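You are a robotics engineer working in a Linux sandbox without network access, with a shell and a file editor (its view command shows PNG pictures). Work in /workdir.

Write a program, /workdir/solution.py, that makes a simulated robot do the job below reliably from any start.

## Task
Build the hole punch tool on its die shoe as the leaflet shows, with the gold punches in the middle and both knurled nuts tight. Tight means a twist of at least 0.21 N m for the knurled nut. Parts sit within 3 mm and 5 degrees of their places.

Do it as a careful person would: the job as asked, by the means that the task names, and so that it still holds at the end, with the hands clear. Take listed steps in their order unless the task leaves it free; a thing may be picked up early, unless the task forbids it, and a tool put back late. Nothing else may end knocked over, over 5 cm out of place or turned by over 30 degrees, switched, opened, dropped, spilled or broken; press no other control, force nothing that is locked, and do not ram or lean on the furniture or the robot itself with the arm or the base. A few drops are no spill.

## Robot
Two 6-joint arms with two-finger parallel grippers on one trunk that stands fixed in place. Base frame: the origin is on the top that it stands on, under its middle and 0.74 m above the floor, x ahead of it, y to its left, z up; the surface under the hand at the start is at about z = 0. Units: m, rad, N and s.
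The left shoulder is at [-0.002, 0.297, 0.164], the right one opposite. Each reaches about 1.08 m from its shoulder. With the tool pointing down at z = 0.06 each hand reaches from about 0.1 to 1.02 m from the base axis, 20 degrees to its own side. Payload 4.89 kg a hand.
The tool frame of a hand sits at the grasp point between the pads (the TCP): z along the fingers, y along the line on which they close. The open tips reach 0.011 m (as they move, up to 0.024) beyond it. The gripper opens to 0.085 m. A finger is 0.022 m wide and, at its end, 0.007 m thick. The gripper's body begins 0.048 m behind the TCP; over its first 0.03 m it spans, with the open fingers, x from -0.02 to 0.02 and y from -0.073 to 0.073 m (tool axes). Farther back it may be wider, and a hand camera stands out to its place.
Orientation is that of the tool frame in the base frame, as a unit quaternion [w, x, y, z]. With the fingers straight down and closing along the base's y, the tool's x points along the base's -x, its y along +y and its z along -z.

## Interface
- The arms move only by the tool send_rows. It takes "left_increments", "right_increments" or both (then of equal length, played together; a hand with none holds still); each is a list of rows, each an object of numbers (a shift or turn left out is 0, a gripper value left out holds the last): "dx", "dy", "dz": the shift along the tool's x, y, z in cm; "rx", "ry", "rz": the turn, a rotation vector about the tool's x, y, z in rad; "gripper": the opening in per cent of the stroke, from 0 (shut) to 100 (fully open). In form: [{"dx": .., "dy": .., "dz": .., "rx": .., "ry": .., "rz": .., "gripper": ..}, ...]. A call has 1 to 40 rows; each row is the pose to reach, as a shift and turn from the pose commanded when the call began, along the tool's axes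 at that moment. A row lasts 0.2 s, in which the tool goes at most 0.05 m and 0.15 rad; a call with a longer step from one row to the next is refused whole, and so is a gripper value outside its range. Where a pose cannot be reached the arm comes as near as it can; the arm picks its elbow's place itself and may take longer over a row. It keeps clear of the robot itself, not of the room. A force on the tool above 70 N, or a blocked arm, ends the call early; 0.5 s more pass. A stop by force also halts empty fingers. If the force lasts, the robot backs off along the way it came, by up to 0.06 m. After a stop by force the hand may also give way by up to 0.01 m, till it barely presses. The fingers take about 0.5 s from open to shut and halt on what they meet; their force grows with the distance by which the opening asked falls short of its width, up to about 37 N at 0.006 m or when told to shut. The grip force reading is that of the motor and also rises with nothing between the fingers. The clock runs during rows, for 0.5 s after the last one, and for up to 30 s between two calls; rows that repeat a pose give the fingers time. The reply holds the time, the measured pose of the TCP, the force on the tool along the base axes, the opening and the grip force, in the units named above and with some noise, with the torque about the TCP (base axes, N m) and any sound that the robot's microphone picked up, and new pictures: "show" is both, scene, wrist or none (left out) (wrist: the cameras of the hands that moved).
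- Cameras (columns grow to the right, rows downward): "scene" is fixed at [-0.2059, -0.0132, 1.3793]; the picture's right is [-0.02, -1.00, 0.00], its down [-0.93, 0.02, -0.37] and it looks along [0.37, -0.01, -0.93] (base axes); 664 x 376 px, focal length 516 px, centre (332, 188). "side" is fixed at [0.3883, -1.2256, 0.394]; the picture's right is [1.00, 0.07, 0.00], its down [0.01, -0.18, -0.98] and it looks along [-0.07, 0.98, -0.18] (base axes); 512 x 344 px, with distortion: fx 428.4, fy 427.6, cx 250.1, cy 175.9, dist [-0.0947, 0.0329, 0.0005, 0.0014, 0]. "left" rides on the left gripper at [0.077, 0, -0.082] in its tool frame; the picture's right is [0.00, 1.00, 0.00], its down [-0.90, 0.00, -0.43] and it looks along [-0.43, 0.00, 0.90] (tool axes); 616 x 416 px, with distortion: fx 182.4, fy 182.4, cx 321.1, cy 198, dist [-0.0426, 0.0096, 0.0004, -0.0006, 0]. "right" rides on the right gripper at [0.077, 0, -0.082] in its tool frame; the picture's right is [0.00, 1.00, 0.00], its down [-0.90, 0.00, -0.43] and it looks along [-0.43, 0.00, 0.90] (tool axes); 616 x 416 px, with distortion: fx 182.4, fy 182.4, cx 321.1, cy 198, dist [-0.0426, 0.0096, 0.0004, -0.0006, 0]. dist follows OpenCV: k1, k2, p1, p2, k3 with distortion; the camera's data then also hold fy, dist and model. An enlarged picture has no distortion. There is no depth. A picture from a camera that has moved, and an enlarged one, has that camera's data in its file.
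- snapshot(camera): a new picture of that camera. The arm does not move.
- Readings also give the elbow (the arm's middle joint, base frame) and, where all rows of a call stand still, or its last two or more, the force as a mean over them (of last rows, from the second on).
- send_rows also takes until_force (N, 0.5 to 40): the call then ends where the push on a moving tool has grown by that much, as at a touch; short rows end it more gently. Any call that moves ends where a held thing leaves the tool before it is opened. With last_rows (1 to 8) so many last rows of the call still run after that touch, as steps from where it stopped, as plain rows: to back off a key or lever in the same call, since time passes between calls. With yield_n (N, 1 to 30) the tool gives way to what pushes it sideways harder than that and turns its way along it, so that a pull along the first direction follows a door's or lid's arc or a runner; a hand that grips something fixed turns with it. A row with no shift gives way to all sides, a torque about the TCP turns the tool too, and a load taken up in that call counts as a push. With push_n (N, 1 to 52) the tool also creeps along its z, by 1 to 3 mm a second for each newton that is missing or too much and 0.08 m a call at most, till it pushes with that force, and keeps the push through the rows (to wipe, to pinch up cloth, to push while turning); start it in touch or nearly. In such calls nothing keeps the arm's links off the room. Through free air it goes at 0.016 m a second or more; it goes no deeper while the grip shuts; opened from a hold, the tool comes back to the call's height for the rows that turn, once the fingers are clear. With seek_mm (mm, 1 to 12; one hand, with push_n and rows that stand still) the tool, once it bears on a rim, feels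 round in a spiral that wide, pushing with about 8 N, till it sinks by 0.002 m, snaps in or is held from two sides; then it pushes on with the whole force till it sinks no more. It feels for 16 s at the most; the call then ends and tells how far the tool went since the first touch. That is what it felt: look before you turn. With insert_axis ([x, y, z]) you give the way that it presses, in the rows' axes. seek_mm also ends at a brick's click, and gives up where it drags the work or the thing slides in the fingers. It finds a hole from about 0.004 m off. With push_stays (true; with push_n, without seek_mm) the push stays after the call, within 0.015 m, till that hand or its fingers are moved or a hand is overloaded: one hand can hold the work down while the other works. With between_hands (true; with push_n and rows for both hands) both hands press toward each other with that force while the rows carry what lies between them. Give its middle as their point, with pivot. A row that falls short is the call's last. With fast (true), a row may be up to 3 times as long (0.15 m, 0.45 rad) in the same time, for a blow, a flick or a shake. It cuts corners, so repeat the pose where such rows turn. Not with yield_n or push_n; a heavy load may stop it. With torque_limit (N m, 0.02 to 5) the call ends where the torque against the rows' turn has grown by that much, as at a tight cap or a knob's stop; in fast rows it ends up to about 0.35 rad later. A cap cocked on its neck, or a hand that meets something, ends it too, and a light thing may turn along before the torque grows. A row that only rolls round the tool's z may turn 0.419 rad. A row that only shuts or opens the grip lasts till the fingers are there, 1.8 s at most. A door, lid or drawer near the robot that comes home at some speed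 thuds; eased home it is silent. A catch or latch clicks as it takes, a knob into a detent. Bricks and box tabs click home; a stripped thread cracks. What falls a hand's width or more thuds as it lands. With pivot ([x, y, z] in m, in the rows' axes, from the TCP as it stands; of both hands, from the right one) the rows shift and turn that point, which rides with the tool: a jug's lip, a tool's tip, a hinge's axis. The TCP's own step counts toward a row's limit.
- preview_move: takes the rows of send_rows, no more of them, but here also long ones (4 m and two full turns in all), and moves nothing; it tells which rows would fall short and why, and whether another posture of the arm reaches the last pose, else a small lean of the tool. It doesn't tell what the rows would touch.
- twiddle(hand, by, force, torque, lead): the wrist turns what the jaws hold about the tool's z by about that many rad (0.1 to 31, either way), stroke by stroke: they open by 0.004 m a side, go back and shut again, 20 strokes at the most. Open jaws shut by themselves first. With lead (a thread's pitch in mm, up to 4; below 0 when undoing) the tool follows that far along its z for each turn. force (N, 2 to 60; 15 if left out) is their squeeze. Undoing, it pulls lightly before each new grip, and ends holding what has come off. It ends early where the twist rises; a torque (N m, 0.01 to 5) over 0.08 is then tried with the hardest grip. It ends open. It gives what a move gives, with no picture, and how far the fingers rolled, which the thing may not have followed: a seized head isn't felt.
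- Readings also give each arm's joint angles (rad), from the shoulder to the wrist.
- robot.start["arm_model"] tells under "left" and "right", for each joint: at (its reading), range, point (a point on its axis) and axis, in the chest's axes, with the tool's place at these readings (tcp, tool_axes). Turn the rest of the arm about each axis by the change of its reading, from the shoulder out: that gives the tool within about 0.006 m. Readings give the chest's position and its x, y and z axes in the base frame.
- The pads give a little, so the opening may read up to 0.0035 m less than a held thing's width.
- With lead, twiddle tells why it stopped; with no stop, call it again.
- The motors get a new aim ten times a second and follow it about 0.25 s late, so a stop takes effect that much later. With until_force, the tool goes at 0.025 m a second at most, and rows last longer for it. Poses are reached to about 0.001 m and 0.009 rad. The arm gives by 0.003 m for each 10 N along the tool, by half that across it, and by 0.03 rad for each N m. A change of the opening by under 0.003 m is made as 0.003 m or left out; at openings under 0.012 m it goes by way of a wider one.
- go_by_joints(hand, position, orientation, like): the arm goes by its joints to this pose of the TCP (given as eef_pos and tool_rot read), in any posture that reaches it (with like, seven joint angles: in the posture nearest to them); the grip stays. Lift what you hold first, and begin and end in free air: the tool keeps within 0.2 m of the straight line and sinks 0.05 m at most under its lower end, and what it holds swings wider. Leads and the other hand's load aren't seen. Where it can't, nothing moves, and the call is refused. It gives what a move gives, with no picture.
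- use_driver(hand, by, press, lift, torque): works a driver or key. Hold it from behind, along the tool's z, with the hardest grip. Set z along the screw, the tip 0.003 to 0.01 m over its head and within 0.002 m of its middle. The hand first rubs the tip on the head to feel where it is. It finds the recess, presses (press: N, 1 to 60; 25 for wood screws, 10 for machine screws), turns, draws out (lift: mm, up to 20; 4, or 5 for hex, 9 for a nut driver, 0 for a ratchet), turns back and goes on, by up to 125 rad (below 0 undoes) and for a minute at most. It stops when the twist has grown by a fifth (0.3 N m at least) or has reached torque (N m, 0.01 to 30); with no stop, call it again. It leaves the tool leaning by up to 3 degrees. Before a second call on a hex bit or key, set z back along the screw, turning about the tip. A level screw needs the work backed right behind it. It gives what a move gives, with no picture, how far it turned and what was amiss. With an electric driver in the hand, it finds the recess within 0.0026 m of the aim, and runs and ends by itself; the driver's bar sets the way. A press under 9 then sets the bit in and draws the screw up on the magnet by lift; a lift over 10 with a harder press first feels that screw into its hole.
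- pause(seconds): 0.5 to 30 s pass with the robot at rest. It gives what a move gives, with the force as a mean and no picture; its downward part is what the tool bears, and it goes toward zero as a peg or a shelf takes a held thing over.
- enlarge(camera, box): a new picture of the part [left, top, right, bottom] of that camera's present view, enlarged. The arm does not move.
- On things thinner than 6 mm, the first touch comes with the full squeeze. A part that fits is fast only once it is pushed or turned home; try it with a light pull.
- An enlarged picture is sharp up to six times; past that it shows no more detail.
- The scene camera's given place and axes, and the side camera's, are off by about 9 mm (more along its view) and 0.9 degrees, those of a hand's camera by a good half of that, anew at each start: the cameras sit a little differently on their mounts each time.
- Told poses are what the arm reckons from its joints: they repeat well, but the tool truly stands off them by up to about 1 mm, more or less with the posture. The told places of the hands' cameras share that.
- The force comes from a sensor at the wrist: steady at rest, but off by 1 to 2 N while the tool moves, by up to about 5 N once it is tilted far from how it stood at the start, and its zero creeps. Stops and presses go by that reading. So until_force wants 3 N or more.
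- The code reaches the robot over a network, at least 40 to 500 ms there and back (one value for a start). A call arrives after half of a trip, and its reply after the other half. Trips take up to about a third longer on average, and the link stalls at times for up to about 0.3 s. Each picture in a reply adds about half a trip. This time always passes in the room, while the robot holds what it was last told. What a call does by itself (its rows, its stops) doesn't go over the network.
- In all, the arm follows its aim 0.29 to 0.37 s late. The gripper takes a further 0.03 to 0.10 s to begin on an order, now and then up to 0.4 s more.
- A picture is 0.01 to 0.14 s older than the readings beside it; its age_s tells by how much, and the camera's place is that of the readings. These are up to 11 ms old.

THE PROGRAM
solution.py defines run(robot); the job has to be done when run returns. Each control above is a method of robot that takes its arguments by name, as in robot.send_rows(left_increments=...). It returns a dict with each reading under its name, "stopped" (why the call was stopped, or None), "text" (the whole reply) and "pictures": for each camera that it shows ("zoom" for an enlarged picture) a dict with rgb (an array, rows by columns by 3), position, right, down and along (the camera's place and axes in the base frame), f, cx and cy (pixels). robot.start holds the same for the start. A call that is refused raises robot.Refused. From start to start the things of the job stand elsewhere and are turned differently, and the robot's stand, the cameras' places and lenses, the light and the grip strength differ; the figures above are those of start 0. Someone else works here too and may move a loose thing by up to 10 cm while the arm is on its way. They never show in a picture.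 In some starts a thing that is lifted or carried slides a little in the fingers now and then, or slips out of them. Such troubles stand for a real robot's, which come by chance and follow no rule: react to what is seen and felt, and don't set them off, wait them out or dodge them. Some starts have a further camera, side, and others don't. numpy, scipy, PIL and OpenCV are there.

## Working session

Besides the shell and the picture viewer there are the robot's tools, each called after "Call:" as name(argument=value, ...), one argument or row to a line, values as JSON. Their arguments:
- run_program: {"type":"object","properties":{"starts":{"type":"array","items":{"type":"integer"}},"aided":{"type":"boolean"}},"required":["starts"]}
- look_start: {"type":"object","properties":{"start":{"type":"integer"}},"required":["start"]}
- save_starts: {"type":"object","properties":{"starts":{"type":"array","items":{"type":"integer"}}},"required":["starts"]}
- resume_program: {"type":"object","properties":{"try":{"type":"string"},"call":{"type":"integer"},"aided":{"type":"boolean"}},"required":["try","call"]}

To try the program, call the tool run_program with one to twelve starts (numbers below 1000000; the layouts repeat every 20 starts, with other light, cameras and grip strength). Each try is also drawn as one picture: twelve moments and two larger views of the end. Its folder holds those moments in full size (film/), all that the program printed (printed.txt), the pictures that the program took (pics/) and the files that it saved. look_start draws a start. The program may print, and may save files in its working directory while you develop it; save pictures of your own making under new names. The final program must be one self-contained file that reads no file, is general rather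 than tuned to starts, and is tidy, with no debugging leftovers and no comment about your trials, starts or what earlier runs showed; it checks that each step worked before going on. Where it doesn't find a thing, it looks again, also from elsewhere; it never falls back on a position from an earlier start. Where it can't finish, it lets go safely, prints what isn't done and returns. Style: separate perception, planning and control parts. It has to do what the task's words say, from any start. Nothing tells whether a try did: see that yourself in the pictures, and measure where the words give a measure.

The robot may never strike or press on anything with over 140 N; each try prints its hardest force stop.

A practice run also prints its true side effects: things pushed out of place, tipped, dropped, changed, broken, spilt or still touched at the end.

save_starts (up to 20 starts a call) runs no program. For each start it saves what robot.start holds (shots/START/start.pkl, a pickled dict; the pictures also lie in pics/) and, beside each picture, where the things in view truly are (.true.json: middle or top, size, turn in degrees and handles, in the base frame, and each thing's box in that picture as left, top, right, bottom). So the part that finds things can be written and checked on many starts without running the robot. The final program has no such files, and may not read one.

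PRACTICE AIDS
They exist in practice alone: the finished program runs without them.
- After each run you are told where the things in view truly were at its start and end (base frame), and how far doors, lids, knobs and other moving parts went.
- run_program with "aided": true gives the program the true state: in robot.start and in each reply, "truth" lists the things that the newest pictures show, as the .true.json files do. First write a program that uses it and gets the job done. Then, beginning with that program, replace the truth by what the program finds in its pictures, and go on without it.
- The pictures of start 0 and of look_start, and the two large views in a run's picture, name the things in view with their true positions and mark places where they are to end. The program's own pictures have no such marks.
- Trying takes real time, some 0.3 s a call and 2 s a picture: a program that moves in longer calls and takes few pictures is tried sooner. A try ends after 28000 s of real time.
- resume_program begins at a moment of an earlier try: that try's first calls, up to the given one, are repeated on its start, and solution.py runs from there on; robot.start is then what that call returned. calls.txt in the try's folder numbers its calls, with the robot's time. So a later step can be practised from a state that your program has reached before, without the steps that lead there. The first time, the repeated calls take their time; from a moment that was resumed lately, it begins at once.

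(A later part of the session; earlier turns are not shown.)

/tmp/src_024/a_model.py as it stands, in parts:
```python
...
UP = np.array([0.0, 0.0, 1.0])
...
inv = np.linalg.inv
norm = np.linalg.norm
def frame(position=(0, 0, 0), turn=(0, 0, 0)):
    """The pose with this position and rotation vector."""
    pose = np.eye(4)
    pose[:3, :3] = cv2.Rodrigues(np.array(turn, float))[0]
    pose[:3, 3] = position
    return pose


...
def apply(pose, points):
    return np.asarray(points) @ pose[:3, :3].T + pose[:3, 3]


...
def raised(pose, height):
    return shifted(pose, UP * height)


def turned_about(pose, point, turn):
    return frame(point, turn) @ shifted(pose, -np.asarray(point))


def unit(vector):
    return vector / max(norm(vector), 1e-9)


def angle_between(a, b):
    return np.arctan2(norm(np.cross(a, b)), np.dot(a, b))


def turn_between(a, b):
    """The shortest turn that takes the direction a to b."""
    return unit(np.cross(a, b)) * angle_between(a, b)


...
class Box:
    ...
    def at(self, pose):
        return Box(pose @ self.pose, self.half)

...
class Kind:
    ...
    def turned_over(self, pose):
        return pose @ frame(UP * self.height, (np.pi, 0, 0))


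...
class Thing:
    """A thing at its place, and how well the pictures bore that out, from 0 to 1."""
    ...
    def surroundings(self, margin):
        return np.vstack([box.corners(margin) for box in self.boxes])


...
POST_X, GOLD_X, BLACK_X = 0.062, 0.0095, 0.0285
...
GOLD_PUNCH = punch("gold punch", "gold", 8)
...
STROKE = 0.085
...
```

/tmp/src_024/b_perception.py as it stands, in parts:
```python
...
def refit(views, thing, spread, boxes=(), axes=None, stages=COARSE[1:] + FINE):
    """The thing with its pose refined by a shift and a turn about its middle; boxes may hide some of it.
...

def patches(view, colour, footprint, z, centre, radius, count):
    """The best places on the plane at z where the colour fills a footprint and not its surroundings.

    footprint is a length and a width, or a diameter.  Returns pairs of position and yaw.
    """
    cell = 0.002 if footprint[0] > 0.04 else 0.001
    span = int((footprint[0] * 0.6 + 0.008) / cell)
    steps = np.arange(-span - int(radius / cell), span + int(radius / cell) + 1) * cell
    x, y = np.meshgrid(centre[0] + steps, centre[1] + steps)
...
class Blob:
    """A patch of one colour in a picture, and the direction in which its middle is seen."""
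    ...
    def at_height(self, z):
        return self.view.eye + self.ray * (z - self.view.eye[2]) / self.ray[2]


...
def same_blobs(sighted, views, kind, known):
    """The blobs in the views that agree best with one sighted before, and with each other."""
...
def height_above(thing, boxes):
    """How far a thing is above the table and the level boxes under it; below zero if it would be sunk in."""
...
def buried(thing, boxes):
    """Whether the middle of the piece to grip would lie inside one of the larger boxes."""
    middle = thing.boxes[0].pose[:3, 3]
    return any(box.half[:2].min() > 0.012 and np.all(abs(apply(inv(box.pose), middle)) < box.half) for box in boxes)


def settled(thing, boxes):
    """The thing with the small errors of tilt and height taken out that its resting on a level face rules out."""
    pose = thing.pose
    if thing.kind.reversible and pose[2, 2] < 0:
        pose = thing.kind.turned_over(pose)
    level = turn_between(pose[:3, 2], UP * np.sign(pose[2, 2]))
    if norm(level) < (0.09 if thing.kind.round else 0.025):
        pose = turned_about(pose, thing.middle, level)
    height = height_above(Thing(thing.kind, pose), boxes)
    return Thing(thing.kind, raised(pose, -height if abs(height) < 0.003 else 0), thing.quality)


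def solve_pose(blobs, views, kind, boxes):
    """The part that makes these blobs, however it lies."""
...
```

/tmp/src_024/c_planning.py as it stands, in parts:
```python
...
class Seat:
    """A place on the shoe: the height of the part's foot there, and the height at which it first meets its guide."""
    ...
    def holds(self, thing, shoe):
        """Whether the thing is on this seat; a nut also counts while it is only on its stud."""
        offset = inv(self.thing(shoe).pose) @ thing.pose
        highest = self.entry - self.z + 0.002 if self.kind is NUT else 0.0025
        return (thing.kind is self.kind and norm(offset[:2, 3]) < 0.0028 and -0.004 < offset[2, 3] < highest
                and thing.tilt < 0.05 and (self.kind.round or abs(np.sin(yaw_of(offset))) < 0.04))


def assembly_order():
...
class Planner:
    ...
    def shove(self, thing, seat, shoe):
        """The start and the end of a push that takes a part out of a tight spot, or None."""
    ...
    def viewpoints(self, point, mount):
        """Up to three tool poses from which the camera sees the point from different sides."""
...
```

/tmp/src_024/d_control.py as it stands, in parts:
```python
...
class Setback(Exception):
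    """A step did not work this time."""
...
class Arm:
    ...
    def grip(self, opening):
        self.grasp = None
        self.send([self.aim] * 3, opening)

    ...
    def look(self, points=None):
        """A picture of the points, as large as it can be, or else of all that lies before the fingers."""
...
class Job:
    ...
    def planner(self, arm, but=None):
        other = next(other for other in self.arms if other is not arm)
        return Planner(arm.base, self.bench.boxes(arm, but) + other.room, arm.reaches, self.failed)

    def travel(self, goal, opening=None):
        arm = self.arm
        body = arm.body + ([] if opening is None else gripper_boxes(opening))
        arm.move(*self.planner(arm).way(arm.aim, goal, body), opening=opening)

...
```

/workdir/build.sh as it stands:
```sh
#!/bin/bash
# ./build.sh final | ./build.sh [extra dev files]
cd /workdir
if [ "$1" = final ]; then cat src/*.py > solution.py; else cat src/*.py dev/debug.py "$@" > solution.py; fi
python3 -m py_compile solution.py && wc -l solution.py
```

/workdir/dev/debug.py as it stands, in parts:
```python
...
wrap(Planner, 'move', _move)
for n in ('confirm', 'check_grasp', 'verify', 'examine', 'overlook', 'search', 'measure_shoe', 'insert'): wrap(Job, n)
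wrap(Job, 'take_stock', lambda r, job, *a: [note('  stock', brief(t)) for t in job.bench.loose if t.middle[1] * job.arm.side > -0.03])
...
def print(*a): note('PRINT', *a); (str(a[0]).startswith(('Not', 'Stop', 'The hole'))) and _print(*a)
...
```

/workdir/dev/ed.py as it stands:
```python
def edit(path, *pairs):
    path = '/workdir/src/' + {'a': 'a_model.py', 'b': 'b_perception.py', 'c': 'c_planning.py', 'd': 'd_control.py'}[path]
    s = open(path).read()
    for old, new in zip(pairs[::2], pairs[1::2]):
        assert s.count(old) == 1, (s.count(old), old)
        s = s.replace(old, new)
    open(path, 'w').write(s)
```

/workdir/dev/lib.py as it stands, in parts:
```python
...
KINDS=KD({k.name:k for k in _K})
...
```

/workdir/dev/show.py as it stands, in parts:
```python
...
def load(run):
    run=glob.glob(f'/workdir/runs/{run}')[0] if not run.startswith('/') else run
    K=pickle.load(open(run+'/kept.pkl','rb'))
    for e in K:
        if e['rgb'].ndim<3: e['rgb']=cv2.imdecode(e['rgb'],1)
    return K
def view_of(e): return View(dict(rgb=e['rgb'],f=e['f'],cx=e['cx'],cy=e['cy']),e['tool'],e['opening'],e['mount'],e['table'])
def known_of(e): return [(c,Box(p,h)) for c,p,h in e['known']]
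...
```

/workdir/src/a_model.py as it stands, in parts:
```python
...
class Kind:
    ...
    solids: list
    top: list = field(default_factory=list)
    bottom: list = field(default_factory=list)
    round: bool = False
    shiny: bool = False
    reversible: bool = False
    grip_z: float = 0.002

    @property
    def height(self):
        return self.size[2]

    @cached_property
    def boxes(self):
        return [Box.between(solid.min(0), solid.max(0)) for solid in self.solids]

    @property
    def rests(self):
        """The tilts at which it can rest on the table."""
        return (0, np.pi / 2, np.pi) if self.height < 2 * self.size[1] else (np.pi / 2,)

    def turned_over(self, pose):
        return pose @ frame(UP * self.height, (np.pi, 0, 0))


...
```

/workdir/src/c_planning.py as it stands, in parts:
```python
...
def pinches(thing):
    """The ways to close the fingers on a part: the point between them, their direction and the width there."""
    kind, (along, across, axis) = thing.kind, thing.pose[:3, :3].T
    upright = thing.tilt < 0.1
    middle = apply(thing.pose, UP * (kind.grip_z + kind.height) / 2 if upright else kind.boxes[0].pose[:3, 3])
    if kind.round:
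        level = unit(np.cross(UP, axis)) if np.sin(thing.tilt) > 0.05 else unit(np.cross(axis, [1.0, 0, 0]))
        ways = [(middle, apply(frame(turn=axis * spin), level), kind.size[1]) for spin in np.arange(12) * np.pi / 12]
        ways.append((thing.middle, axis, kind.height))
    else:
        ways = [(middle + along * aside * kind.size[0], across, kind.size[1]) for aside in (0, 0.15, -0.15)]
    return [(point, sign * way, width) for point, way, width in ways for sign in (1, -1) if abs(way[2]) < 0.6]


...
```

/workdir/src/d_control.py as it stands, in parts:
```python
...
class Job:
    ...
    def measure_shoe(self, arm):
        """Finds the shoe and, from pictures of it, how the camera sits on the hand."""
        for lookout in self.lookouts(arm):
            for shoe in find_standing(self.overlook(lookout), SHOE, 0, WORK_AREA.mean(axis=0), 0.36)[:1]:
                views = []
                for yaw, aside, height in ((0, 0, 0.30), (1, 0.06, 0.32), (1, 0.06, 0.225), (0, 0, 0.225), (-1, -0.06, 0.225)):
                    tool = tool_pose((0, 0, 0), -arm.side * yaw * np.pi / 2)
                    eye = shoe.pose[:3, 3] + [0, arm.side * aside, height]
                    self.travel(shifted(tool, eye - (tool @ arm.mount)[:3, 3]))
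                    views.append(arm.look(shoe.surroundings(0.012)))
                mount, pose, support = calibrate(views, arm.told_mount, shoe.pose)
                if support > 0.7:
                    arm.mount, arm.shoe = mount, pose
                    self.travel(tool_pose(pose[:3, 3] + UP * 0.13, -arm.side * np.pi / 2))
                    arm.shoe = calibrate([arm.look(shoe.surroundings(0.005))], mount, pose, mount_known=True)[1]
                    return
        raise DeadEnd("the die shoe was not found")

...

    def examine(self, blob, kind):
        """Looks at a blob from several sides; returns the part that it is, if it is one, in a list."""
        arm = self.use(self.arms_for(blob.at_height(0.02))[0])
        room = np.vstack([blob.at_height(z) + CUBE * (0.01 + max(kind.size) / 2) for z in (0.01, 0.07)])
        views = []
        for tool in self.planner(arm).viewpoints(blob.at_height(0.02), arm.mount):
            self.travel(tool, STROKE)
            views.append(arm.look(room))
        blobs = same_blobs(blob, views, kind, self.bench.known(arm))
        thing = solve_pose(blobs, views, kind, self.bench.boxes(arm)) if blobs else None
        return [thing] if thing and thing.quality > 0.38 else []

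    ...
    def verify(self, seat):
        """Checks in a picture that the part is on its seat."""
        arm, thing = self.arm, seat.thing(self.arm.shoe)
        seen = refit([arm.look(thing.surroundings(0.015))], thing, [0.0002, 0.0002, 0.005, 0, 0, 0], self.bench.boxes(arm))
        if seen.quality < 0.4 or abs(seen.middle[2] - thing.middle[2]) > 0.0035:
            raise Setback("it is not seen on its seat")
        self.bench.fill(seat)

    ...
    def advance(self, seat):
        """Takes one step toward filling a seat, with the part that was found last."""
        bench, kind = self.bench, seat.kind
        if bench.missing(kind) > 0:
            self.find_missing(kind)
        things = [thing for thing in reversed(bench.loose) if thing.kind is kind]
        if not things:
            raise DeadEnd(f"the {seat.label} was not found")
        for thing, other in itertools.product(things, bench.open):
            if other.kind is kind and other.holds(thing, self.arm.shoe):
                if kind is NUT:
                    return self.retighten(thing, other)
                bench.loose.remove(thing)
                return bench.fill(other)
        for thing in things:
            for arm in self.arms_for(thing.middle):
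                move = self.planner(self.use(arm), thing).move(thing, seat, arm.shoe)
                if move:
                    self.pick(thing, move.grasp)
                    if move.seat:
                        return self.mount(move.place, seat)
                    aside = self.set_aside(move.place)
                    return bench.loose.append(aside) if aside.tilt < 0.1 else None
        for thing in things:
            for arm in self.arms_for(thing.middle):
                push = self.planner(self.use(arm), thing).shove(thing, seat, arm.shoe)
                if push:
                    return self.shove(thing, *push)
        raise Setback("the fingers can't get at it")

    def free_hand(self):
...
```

View /workdir/pics/m.png

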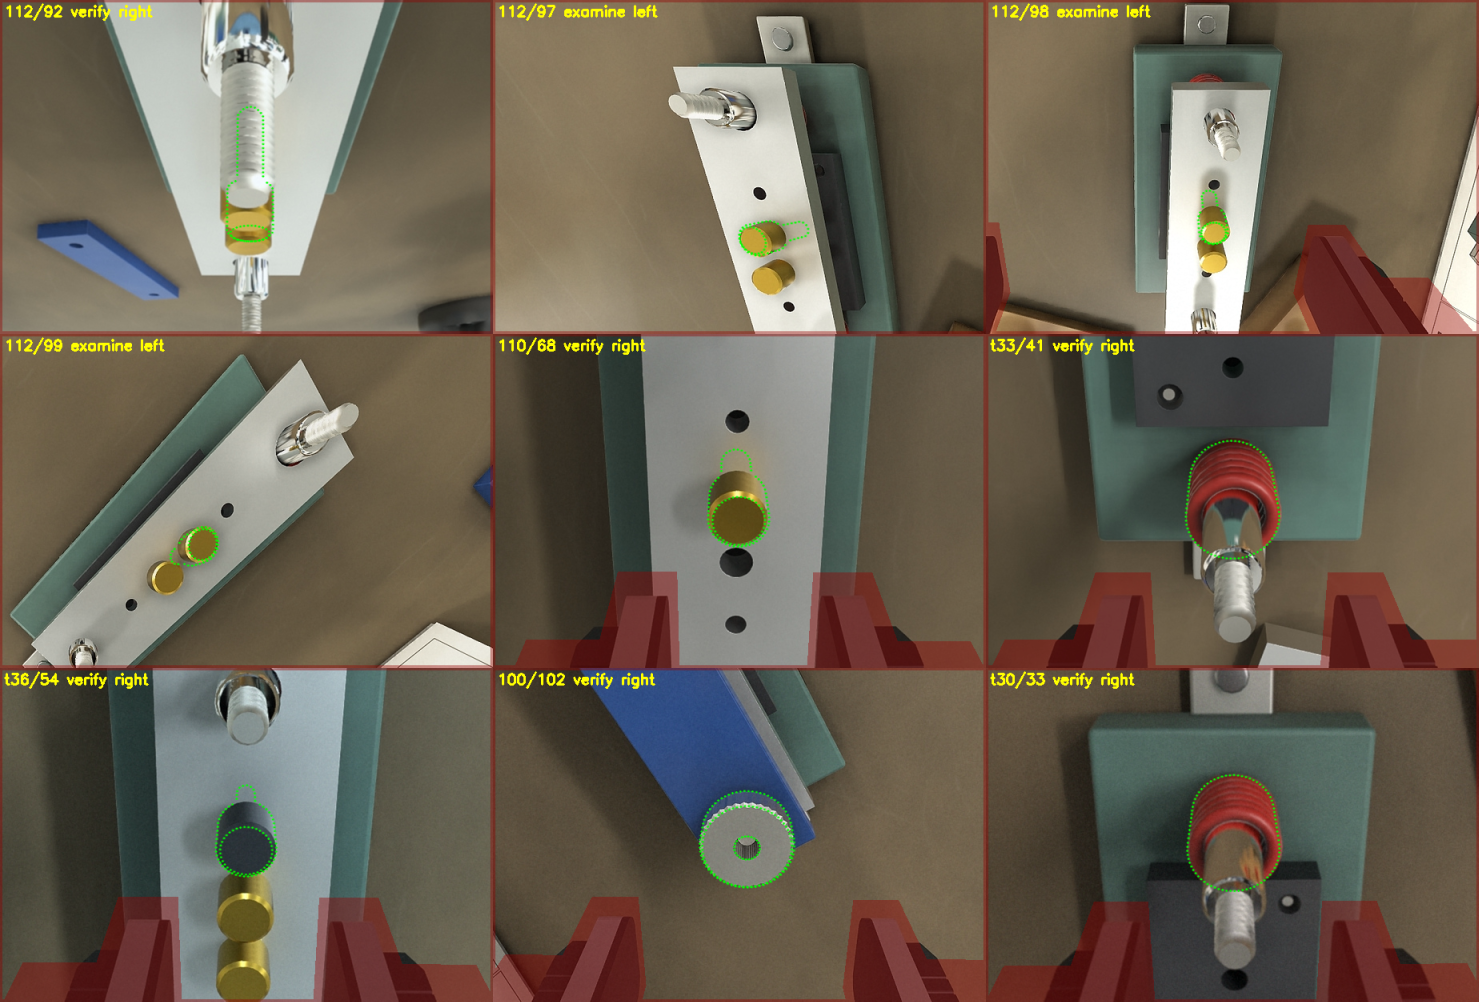

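```bash
cd /workdir/dev; python3 - <<'E'
from ed import edit
edit('b', '''    pose = thing.pose
    if thing.kind.reversible and pose[2, 2] < 0:
        pose = thing.kind.turned_over(pose)
    level = turn_between(pose[:3, 2], UP * np.sign(pose[2, 2]))
    if norm(level) < (0.09 if thing.kind.round else 0.025):
        pose = turned_about(pose, thing.middle, level)
    height = height_above(Thing(thing.kind, pose), boxes)
    return Thing(thing.kind, raised(pose, -height if abs(height) < 0.003 else 0), thing.quality)
''', '''    kind, pose = thing.kind, thing.pose
    level = turned_about(pose, thing.grip_point, turn_between(pose[:3, 2], UP * np.sign(pose[2, 2])))
    if abs(Thing(kind, level).points - thing.points)[:, 2].max() < 0.0016:
        pose = level
    if kind.reversible and pose[2, 2] < 0:
        pose = kind.turned_over(pose)
    height = height_above(Thing(kind, pose), boxes)
    return Thing(kind, raised(pose, -height if abs(height) < 0.003 else 0), thing.quality)
''',
'''    middle = thing.boxes[0].pose[:3, 3]
    return any(box.half[:2].min() > 0.012 and np.all(abs(apply(inv(box.pose), middle)) < box.half) for box in boxes)
''', '''    return any(box.half[:2].min() > 0.012 and np.all(abs(apply(inv(box.pose), thing.grip_point)) < box.half)
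               for box in boxes)
''',
'''def patches(view,''', '''def in_place(views, thing, boxes):
    """Whether the pictures show the thing where it should be, and no higher."""
    seen = refit(views, thing, [0.0002, 0.0002, 0.005, 0, 0, 0], boxes)
    return seen.quality > 0.4 and norm(seen.middle - thing.middle) < 0.0028


def patches(view,''')
edit('a', '''    @property
    def tilt(self):
        return angle_between(self.pose[:3, 2], UP)
''', '''    @property
    def grip_point(self):
        """The middle of the piece to grip."""
        return apply(self.pose, self.kind.boxes[0].pose[:3, 3])

    @property
    def tilt(self):
        return angle_between(self.pose[:3, 2], UP)
''')
edit('c', '''    upright = thing.tilt < 0.1
    middle = apply(thing.pose, UP * (kind.grip_z + kind.height) / 2 if upright else kind.boxes[0].pose[:3, 3])
''', '''    middle = apply(thing.pose, UP * (kind.grip_z + kind.height) / 2) if thing.tilt < 0.1 else thing.grip_point
''')
edit('d', '''    def examine(self, blob, kind):''', '''    def look_round(self, point, room):
        """Pictures from several sides of the room round a point."""
        views = []
        for tool in self.planner(self.arm).viewpoints(point, self.arm.mount):
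            self.travel(tool, STROKE)
            views.append(self.arm.look(room))
        return views

    def examine(self, blob, kind):''',
'''        views = []
        for tool in self.planner(arm).viewpoints(blob.at_height(0.02), arm.mount):
            self.travel(tool, STROKE)
            views.append(arm.look(room))
        blobs =''', '''        views = self.look_round(blob.at_height(0.02), room)
        blobs =''',
'''        """Checks in a picture that the part is on its seat."""
        arm, thing = self.arm, seat.thing(self.arm.shoe)
        seen = refit([arm.look(thing.surroundings(0.015))], thing, [0.0002, 0.0002, 0.005, 0, 0, 0], self.bench.boxes(arm))
        if seen.quality < 0.4 or abs(seen.middle[2] - thing.middle[2]) > 0.0035:
            raise Setback("it is not seen on its seat")
''', '''        """Checks that the part is on its seat: in one picture or, if that leaves a doubt, from several sides."""
        thing, boxes = seat.thing(self.arm.shoe), self.bench.boxes(self.arm)
        room = thing.surroundings(0.015)
        if not (in_place([self.arm.look(room)], thing, boxes)
                or in_place(self.look_round(thing.middle, room), thing, boxes)):
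            raise Setback("it is not seen on its seat")
''',
'''                    return self.shove(thing, *push)
        raise Setback''', '''                    return self.shove(thing, *push)
        bench.loose = [thing for thing in bench.loose if thing not in things]
        raise Setback''')
E
cd /workdir; ./build.sh dev/inject.py; cd dev; cat lib.py; python3 - <<'E'
from show import *
for run,i,kind,x in (('027_start112',97,GOLD_PUNCH,-GOLD_X),('027_start110',73,GOLD_PUNCH,GOLD_X)):
    K=load(run); views=[view_of(e) for e in K[i:i+3]]; shoe=K[i]['shoe']; boxes=[b for _,b in known_of(K[i])]
    seat=Seat('',kind,x,0.036,0.062); t=seat.thing(shoe)
    s=refit(views,t,[0.0002,0.0002,0.005,0,0,0],boxes); print((s.middle-t.middle)*1000,s.quality,in_place(views,t,boxes), in_place([],t,boxes))
    c=t.middle; eye=np.array([0.33,0.26,0.42]); b=Blob(type('V',(),dict(eye=eye)),None,unit(c-eye))
    g=same_blobs(b,views,kind,known_of(K[i])); r=solve_pose(g,views,kind,boxes); print(r.middle*1000,r.tilt,r.quality,seat.holds(r,shoe))
E
```

```text
1781 solution.py
import glob,sys,pickle,numpy as np,cv2,time
sys.path.insert(0,'/workdir/dev')
from mont import mont
np.set_printoptions(suppress=True,linewidth=170,precision=2)
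for f in sorted(glob.glob('/workdir/src/[a-c]_*.py')): exec(compile(open(f).read(),f,'exec'))
_K=(DIE,GUIDE,HEAD,SPRING,GOLD_PUNCH,BLACK_PUNCH,NUT,BLOCK,BOARD,SHOE)
class KD(dict):
    def __missing__(s,n): return next(k for k in _K if n.endswith(k.name))
KINDS=KD({k.name:k for k in _K})
def draw(view,things,scale=1,mask=True):
    im=view.rgb[...,::-1].copy()
    if mask: im[view.clear<1]=im[view.clear<1]*0.6+[0,0,60]
    im=cv2.resize(im.clip(0,255).astype(np.uint8),None,fx=scale,fy=scale,interpolation=cv2.INTER_CUBIC)
    for t in things:
        M=inv(view.camera)@t.pose; P,n=model_edges(view,t.kind,M,True)
        for u in (view.pixels(apply(M,P))+0.5)*scale-0.5: cv2.circle(im,tuple(np.round(u*8).astype(int)),6,(0,255,0),-1,cv2.LINE_AA,3)
    return im
[ 0.07 -0.17  0.13] 0.3739911804393846 False False
[330.87  28.35  56.1 ] 5.060911146182594e-18 0.5312991930197363 True
[0.07 0.33 0.68] 0.5248552686289737 True False
[330.74  11.34  57.36] 1.1585332946686122e-18 0.6281050346618475 True
```

```bash
cd /workdir/dev; python3 - <<'E'
from show import *
import collections
R=collections.defaultdict(list)
seats=assembly_order()
for d in sorted(glob.glob('/workdir/runs/024_*'))+sorted(glob.glob('/workdir/runs/027_*')):
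    K=load(d); V=[e for e in K if e['tag']=='verify' and e['kind']]
    for n,e in enumerate(V):
        v=view_of(e); boxes=[b for _,b in known_of(e)]; kind=KINDS[e['kind']]; t=Thing(kind,e['poses'][0])
        for dz in (0,0.005,0.01,0.02):
            u=Thing(kind,raised(t.pose,-dz)); bs=[b.at(frame((0,0,-dz))) for b in boxes]
            s=refit([v],u,[0.0002,0.0002,0.005,0,0,0],bs); R[kind.name,dz].append((s.quality,norm(s.middle-u.middle)))
        if n+1<len(V):
            f=V[n+1]; k2=KINDS[f['kind']]; u=Thing(k2,e['shoe']@inv(f['shoe'])@f['poses'][0])
            s=refit([v],u,[0.0002,0.0002,0.005,0,0,0],boxes+t.boxes); R[k2.name,-1].append((s.quality,norm(s.middle-u.middle)))
for k,v in sorted(R.items()):
    v=np.array(v); ok=v[:,1]<0.0028
    print(k,len(v),'near',ok.sum(),'q of near',np.percentile(v[ok,0],[0,50,100]) if ok.any() else '')
E
```

```text
('black punch', -1) 28 near 17 q of near [0. 0. 0.]
('black punch', 0) 28 near 27 q of near [0.61 0.81 0.9 ]
('black punch', 0.005) 28 near 0 q of near 
('black punch', 0.01) 28 near 7 q of near [0.19 0.24 0.27]
('black punch', 0.02) 28 near 6 q of near [0.24 0.3  0.34]
('die plate', 0) 15 near 15 q of near [0.85 0.9  0.98]
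('die plate', 0.005) 15 near 0 q of near 
('die plate', 0.01) 15 near 0 q of near 
('die plate', 0.02) 15 near 0 q of near 
('gold punch', -1) 30 near 21 q of near [0. 0. 0.]
('gold punch', 0) 30 near 28 q of near [0.76 0.79 0.89]
('gold punch', 0.005) 30 near 2 q of near [0.42 0.43 0.45]
('gold punch', 0.01) 30 near 0 q of near 
('gold punch', 0.02) 30 near 23 q of near [0.12 0.21 0.35]
('guide plate', -1) 15 near 4 q of near [0.   0.   0.21]
('guide plate', 0) 15 near 15 q of near [0.9  0.98 1.  ]
('guide plate', 0.005) 15 near 0 q of near 
('guide plate', 0.01) 15 near 0 q of near 
('guide plate', 0.02) 15 near 0 q of near 
('head plate', -1) 14 near 1 q of near [0. 0. 0.]
('head plate', 0) 14 near 14 q of near [0.74 0.91 0.96]
('head plate', 0.005) 14 near 0 q of near 
('head plate', 0.01) 14 near 0 q of near 
('head plate', 0.02) 14 near 0 q of near 
('nut', -1) 28 near 26 q of near [0.   0.   0.08]
('nut', 0) 28 near 28 q of near [0.79 0.92 0.97]
('nut', 0.005) 28 near 0 q of near 
('nut', 0.01) 28 near 0 q of near 
('nut', 0.02) 28 near 17 q of near [0.1  0.16 0.21]
('spring', -1) 30 near 30 q of near [0. 0. 0.]
('spring', 0) 30 near 29 q of near [0.62 0.74 0.92]
('spring', 0.005) 30 near 3 q of near [0.6  0.66 0.82]
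('spring', 0.01) 30 near 1 q of near [0.21 0.21 0.21]
('spring', 0.02) 30 near 29 q of near [0.1  0.24 0.33]
```

```bash
cd /workdir; sed -i "s/^for n in ('confirm', 'check_grasp', 'verify', 'examine'/for n in ('confirm', 'check_grasp', 'verify', 'examine'/" dev/debug.py; sed -i "s/^PROB = .*/PROB = {'spring': 0.35, 'gold punch': 0.35, 'black punch': 0.45, 'nut': 0.45, 'die plate': 0.2, 'guide plate': 0.2, 'head plate': 0.2}/" dev/inject.py; ./build.sh dev/inject.py
```

```text
1781 solution.py
```

Call:
run_program(
  starts=[101,102,103,105,106,107,108,109],
)

```text
start 101: the program ran to its end; ended at 893 s after 446 calls; force stops 0; side effects: none; picture: runs/028_start101/film.png
truly, at the start (base frame, m): black die plate middle [0.215, 0.185, 0.006], turned -106.0 degrees; silver guide plate middle [0.32, 0.259, 0.006], turned -99.0 degrees; blue head plate middle [0.486, 0.267, 0.005], turned -82.0 degrees; thin black punch middle [0.367, -0.165, 0.024], turned -89.0 degrees; thick gold punch middle [0.367, -0.237, 0.024], turned -89.0 degrees; thick gold punch middle [0.366, -0.129, 0.024], turned -89.0 degrees; thin black punch middle [0.367, -0.201, 0.024], turned -89.0 degrees; red die spring middle [0.244, -0.203, 0.023], turned -64.0 degrees; red die spring middle [0.276, -0.267, 0.023], turned -64.0 degrees; knurled nut middle [0.195, -0.227, 0.017], turned -64.0 degrees; knurled nut middle [0.227, -0.291, 0.017], turned -64.0 degrees; leaflet middle [0.586, -0.111, 0.133], turned -91.0 degrees; punch block middle [0.367, -0.183, 0.015], turned -89.0 degrees
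truly, at the end (base frame, m): black die plate middle [0.33, 0.02, 0.026], turned -90.0 degrees; silver guide plate middle [0.33, 0.02, 0.056], turned -90.0 degrees; blue head plate middle [0.33, 0.019, 0.082], turned -90.0 degrees; thin black punch middle [0.33, 0.048, 0.056], turned -89.0 degrees; thick gold punch middle [0.33, 0.03, 0.056], turned -89.0 degrees; thick gold punch middle [0.33, 0.01, 0.056], turned -89.0 degrees; thin black punch middle [0.33, -0.009, 0.056], turned -89.0 degrees; red die spring middle [0.33, -0.042, 0.035], turned -66.0 degrees; red die spring middle [0.33, 0.082, 0.035], turned -158.0 degrees; knurled nut middle [0.33, -0.042, 0.095], turned -88.0 degrees; knurled nut middle [0.33, 0.082, 0.095], turned -90.0 degrees; punch block middle [0.367, -0.183, 0.015], turned -89.0 degrees; parts board middle [0.237, -0.247, 0.011], turned -63.0 degrees; leaflet middle [0.586, -0.111, 0.133], turned -91.0 degrees
The hole punch tool is built and both nuts are tight.

start 102: the program ran to its end; ended at 1308 s after 521 calls; force stops 0; side effects: none; picture: runs/028_start102/film.png
truly, at the start (base frame, m): black die plate middle [0.22, 0.132, 0.006], turned -83.0 degrees; silver guide plate middle [0.309, 0.267, 0.006], turned -85.0 degrees; blue head plate middle [0.419, 0.209, 0.005], turned -103.0 degrees; thin black punch middle [0.458, -0.206, 0.024], turned -56.0 degrees; thick gold punch middle [0.498, -0.266, 0.024], turned -56.0 degrees; thick gold punch middle [0.438, -0.176, 0.024], turned -56.0 degrees; thin black punch middle [0.478, -0.236, 0.024], turned -56.0 degrees; red die spring middle [0.202, -0.102, 0.023], turned -123.0 degrees; red die spring middle [0.163, -0.163, 0.023], turned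 -123.0 degrees; knurled nut middle [0.157, -0.073, 0.017], turned -123.0 degrees; knurled nut middle [0.118, -0.133, 0.017], turned -123.0 degrees; leaflet middle [0.594, 0.091, 0.133], turned -93.0 degrees; punch block middle [0.468, -0.221, 0.015], turned -56.0 degrees
truly, at the end (base frame, m): black die plate middle [0.33, 0.02, 0.026], turned -91.0 degrees; silver guide plate middle [0.33, 0.02, 0.056], turned -90.0 degrees; blue head plate middle [0.33, 0.02, 0.082], turned -90.0 degrees; thin black punch middle [0.33, -0.008, 0.056], turned -56.0 degrees; thick gold punch middle [0.329, 0.011, 0.056], turned -56.0 degrees; thick gold punch middle [0.33, 0.029, 0.056], turned -41.0 degrees; thin black punch middle [0.33, 0.049, 0.056], turned 166.0 degrees; red die spring middle [0.329, -0.042, 0.035], turned 25.0 degrees; red die spring middle [0.33, 0.081, 0.035], turned -122.0 degrees; knurled nut middle [0.33, -0.042, 0.095], turned -153.0 degrees; knurled nut middle [0.33, 0.082, 0.095], turned -145.0 degrees; punch block middle [0.468, -0.221, 0.015], turned -56.0 degrees; leaflet middle [0.595, 0.091, 0.133], turned -92.0 degrees; parts board middle [0.161, -0.118, 0.011], turned -123.0 degrees
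The hole punch tool is built and both nuts are tight.

start 103: the program ran to its end; ended at 913 s after 375 calls; force stops 0; side effects: none; picture: runs/028_start103/film.png
truly, at the start (base frame, m): black die plate middle [0.188, 0.223, 0.006], turned -89.0 degrees; silver guide plate middle [0.33, 0.258, 0.006], turned -82.0 degrees; blue head plate middle [0.402, 0.228, 0.005], turned -88.0 degrees; thin black punch middle [0.387, -0.145, 0.024], turned -97.0 degrees; thick gold punch middle [0.378, -0.217, 0.024], turned -97.0 degrees; thick gold punch middle [0.392, -0.11, 0.024], turned -97.0 degrees; thin black punch middle [0.383, -0.181, 0.024], turned -97.0 degrees; red die spring middle [0.227, -0.085, 0.023], turned -56.0 degrees; red die spring middle [0.267, -0.145, 0.023], turned -56.0 degrees; knurled nut middle [0.183, -0.115, 0.017], turned -56.0 degrees; knurled nut middle [0.223, -0.175, 0.017], turned -56.0 degrees; leaflet middle [0.591, -0.051, 0.133], turned -85.0 degrees; punch block middle [0.385, -0.163, 0.015], turned -97.0 degrees
truly, at the end (base frame, m): black die plate middle [0.33, 0.02, 0.026], turned -90.0 degrees; silver guide plate middle [0.33, 0.02, 0.056], turned -90.0 degrees; blue head plate middle [0.33, 0.02, 0.082], turned -90.0 degrees; thin black punch middle [0.329, 0.048, 0.056], turned -104.0 degrees; thick gold punch middle [0.33, 0.029, 0.056], turned -105.0 degrees; thick gold punch middle [0.33, 0.01, 0.056], turned 165.0 degrees; thin black punch middle [0.329, -0.009, 0.056], turned -104.0 degrees; red die spring middle [0.33, -0.043, 0.035], turned -57.0 degrees; red die spring middle [0.33, 0.081, 0.035], turned -57.0 degrees; knurled nut middle [0.33, 0.082, 0.095], turned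 -73.0 degrees; knurled nut middle [0.33, -0.042, 0.095], turned -67.0 degrees; punch block middle [0.384, -0.163, 0.015], turned -98.0 degrees; parts board middle [0.225, -0.13, 0.011], turned -56.0 degrees; leaflet middle [0.591, -0.051, 0.133], turned -85.0 degrees
The hole punch tool is built and both nuts are tight.

start 105: the program ran to its end; ended at 1297 s after 624 calls; force stops 0; side effects: none; picture: runs/028_start105/film.png
truly, at the start (base frame, m): black die plate middle [0.215, 0.218, 0.006], turned -70.0 degrees; silver guide plate middle [0.3, 0.28, 0.006], turned -83.0 degrees; blue head plate middle [0.406, 0.301, 0.005], turned -66.0 degrees; thin black punch middle [0.309, -0.179, 0.024], turned -86.0 degrees; thick gold punch middle [0.315, -0.25, 0.024], turned -86.0 degrees; thick gold punch middle [0.306, -0.143, 0.024], turned -86.0 degrees; thin black punch middle [0.312, -0.214, 0.024], turned -86.0 degrees; red die spring middle [0.16, -0.075, 0.023], turned -64.0 degrees; red die spring middle [0.192, -0.14, 0.023], turned -64.0 degrees; knurled nut middle [0.112, -0.1, 0.017], turned -64.0 degrees; knurled nut middle [0.144, -0.164, 0.017], turned -64.0 degrees; leaflet middle [0.572, -0.029, 0.133], turned -84.0 degrees; punch block middle [0.311, -0.196, 0.015], turned -86.0 degrees
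truly, at the end (base frame, m): black die plate middle [0.33, 0.02, 0.026], turned -90.0 degrees; silver guide plate middle [0.33, 0.02, 0.056], turned -90.0 degrees; blue head plate middle [0.33, 0.02, 0.082], turned -90.0 degrees; thin black punch middle [0.33, -0.008, 0.056], turned -105.0 degrees; thick gold punch middle [0.33, 0.01, 0.056], turned 165.0 degrees; thick gold punch middle [0.33, 0.03, 0.056], turned -85.0 degrees; thin black punch middle [0.33, 0.049, 0.056], turned -85.0 degrees; red die spring middle [0.33, -0.042, 0.035], turned -68.0 degrees; red die spring middle [0.329, 0.083, 0.035], turned -67.0 degrees; knurled nut middle [0.33, -0.042, 0.095], turned -83.0 degrees; knurled nut middle [0.33, 0.082, 0.095], turned 20.0 degrees; punch block middle [0.31, -0.196, 0.015], turned -86.0 degrees; parts board middle [0.149, -0.121, 0.011], turned -65.0 degrees; leaflet middle [0.572, -0.029, 0.133], turned -84.0 degrees
The hole punch tool is built and both nuts are tight.

start 106: the program ran to its end; ended at 1137 s after 467 calls; force stops 0; side effects: none; picture: runs/028_start106/film.png
truly, at the start (base frame, m): black die plate middle [0.145, 0.15, 0.006], turned -70.0 degrees; silver guide plate middle [0.304, 0.248, 0.006], turned -75.0 degrees; blue head plate middle [0.471, 0.27, 0.005], turned -83.0 degrees; thin black punch middle [0.423, -0.169, 0.024], turned -94.0 degrees; thick gold punch middle [0.418, -0.241, 0.024], turned -94.0 degrees; thick gold punch middle [0.425, -0.133, 0.024], turned -94.0 degrees; thin black punch middle [0.421, -0.205, 0.024], turned -94.0 degrees; red die spring middle [0.337, -0.163, 0.023], turned -95.0 degrees; red die spring middle [0.332, -0.234, 0.023], turned -95.0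 degrees; knurled nut middle [0.284, -0.158, 0.017], turned -95.0 degrees; knurled nut middle [0.278, -0.23, 0.017], turned -95.0 degrees; leaflet middle [0.576, -0.076, 0.133], turned -87.0 degrees; punch block middle [0.422, -0.187, 0.015], turned -94.0 degrees; parts board middle [0.309, -0.197, 0.011], turned -95.0 degrees
truly, at the end (base frame, m): black die plate middle [0.33, 0.02, 0.026], turned -90.0 degrees; silver guide plate middle [0.33, 0.02, 0.056], turned -90.0 degrees; blue head plate middle [0.33, 0.02, 0.082], turned -90.0 degrees; thin black punch middle [0.33, -0.009, 0.056], turned -107.0 degrees; thick gold punch middle [0.33, 0.01, 0.056], turned -93.0 degrees; thick gold punch middle [0.33, 0.029, 0.056], turned -15.0 degrees; thin black punch middle [0.33, 0.048, 0.056], turned -108.0 degrees; red die spring middle [0.33, 0.082, 0.035], turned -95.0 degrees; red die spring middle [0.331, -0.042, 0.035], turned -103.0 degrees; knurled nut middle [0.33, 0.082, 0.095], turned -115.0 degrees; knurled nut middle [0.33, -0.042, 0.095], turned -120.0 degrees; parts board middle [0.309, -0.196, 0.011], turned -94.0 degrees; punch block middle [0.418, -0.184, 0.015], turned -94.0 degrees; leaflet middle [0.576, -0.076, 0.133], turned -87.0 degrees
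The hole punch tool is built and both nuts are tight.

start 107: the program ran to its end; ended at 906 s after 403 calls; force stops 0; side effects: none; picture: runs/028_start107/film.png
truly, at the start (base frame, m): black die plate middle [0.22, 0.234, 0.006], turned -98.0 degrees; silver guide plate middle [0.321, 0.26, 0.006], turned -112.0 degrees; blue head plate middle [0.453, 0.28, 0.005], turned -102.0 degrees; thin black punch middle [0.4, -0.231, 0.024], turned -71.0 degrees; thick gold punch middle [0.424, -0.299, 0.024], turned -71.0 degrees; thick gold punch middle [0.388, -0.197, 0.024], turned -71.0 degrees; thin black punch middle [0.412, -0.265, 0.024], turned -71.0 degrees; red die spring middle [0.181, -0.134, 0.023], turned -56.0 degrees; red die spring middle [0.222, -0.193, 0.023], turned -56.0 degrees; knurled nut middle [0.137, -0.164, 0.017], turned -56.0 degrees; knurled nut middle [0.177, -0.224, 0.017], turned -56.0 degrees; leaflet middle [0.617, 0.04, 0.133], turned -94.0 degrees; punch block middle [0.406, -0.248, 0.015], turned -71.0 degrees
truly, at the end (base frame, m): black die plate middle [0.33, 0.02, 0.026], turned -90.0 degrees; silver guide plate middle [0.33, 0.02, 0.056], turned -90.0 degrees; blue head plate middle [0.33, 0.02, 0.082], turned -90.0 degrees; thin black punch middle [0.33, 0.048, 0.056], turned -75.0 degrees; thick gold punch middle [0.329, 0.01, 0.056], turned -74.0 degrees; thick gold punch middle [0.329, 0.03, 0.056], turned -75.0 degrees; thin black punch middle [0.33, -0.009, 0.056], turned -71.0 degrees; red die spring middle [0.33, -0.042, 0.035], turned -56.0 degrees; red die spring middle [0.329, 0.081, 0.035], turned -67.0 degrees; knurled nut middle [0.33, 0.082, 0.095], turned -76.0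 degrees; knurled nut middle [0.33, -0.042, 0.095], turned -78.0 degrees; punch block middle [0.406, -0.248, 0.015], turned -70.0 degrees; parts board middle [0.18, -0.178, 0.011], turned -56.0 degrees; leaflet middle [0.617, 0.04, 0.133], turned -94.0 degrees
The hole punch tool is built and both nuts are tight.

start 108: the program ran to its end; ended at 1299 s after 611 calls; force stops 0; side effects: none; picture: runs/028_start108/film.png
truly, at the start (base frame, m): black die plate middle [0.223, 0.171, 0.006], turned -118.0 degrees; silver guide plate middle [0.332, 0.239, 0.006], turned -85.0 degrees; blue head plate middle [0.4, 0.21, 0.005], turned -87.0 degrees; thin black punch middle [0.412, -0.198, 0.024], turned -115.0 degrees; thick gold punch middle [0.382, -0.263, 0.024], turned -115.0 degrees; thick gold punch middle [0.427, -0.165, 0.024], turned -115.0 degrees; thin black punch middle [0.397, -0.231, 0.024], turned -115.0 degrees; red die spring middle [0.208, -0.17, 0.023], turned -117.0 degrees; red die spring middle [0.176, -0.234, 0.023], turned -117.0 degrees; knurled nut middle [0.16, -0.145, 0.017], turned -117.0 degrees; knurled nut middle [0.127, -0.21, 0.017], turned -117.0 degrees; leaflet middle [0.608, 0.148, 0.133], turned -107.0 degrees
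truly, at the end (base frame, m): black die plate middle [0.33, 0.02, 0.026], turned -90.0 degrees; silver guide plate middle [0.33, 0.02, 0.056], turned -90.0 degrees; blue head plate middle [0.33, 0.02, 0.082], turned -90.0 degrees; thin black punch middle [0.33, 0.048, 0.056], turned -98.0 degrees; thick gold punch middle [0.33, 0.011, 0.056], turned -101.0 degrees; thick gold punch middle [0.33, 0.029, 0.056], turned -115.0 degrees; thin black punch middle [0.33, -0.009, 0.056], turned 77.0 degrees; red die spring middle [0.33, -0.042, 0.035], turned -112.0 degrees; red die spring middle [0.329, 0.082, 0.035], turned -171.0 degrees; knurled nut middle [0.33, 0.082, 0.095], turned -138.0 degrees; knurled nut middle [0.33, -0.042, 0.095], turned -115.0 degrees; punch block middle [0.411, -0.218, 0.015], turned -120.0 degrees; parts board middle [0.169, -0.19, 0.011], turned -117.0 degrees; leaflet middle [0.608, 0.148, 0.133], turned -107.0 degrees
The hole punch tool is built and both nuts are tight.

start 109: the program ran to its end; ended at 956 s after 376 calls; force stops 0; side effects: none; picture: runs/028_start109/film.png
truly, at the start (base frame, m): black die plate middle [0.153, 0.186, 0.006], turned -108.0 degrees; silver guide plate middle [0.319, 0.229, 0.006], turned -61.0 degrees; blue head plate middle [0.445, 0.264, 0.005], turned -91.0 degrees; thin black punch middle [0.426, -0.166, 0.024], turned -80.0 degrees; thick gold punch middle [0.438, -0.237, 0.024], turned -80.0 degrees; thick gold punch middle [0.42, -0.131, 0.024], turned -80.0 degrees; thin black punch middle [0.432, -0.201, 0.024], turned -80.0 degrees; red die spring middle [0.283, -0.207, 0.023], turned -91.0 degrees; red die spring middle [0.282, -0.279, 0.023],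 turned -91.0 degrees; knurled nut middle [0.229, -0.206, 0.017], turned -91.0 degrees; knurled nut middle [0.228, -0.278, 0.017], turned -91.0 degrees; leaflet middle [0.611, 0.105, 0.133], turned -89.0 degrees; punch block middle [0.429, -0.184, 0.015], turned -80.0 degrees
truly, at the end (base frame, m): black die plate middle [0.33, 0.02, 0.026], turned -90.0 degrees; silver guide plate middle [0.33, 0.02, 0.056], turned -90.0 degrees; blue head plate middle [0.33, 0.019, 0.082], turned -90.0 degrees; thin black punch middle [0.33, -0.009, 0.056], turned -80.0 degrees; thick gold punch middle [0.331, 0.03, 0.056], turned -80.0 degrees; thick gold punch middle [0.33, 0.011, 0.056], turned -62.0 degrees; thin black punch middle [0.331, 0.049, 0.056], turned -79.0 degrees; red die spring middle [0.33, -0.042, 0.035], turned -91.0 degrees; red die spring middle [0.33, 0.082, 0.035], turned 179.0 degrees; knurled nut middle [0.33, -0.042, 0.095], turned -112.0 degrees; knurled nut middle [0.33, 0.082, 0.095], turned -63.0 degrees; parts board middle [0.257, -0.243, 0.011], turned -91.0 degrees; punch block middle [0.429, -0.184, 0.015], turned -80.0 degrees; leaflet middle [0.611, 0.105, 0.133], turned -89.0 degrees
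The hole punch tool is built and both nuts are tight.
```

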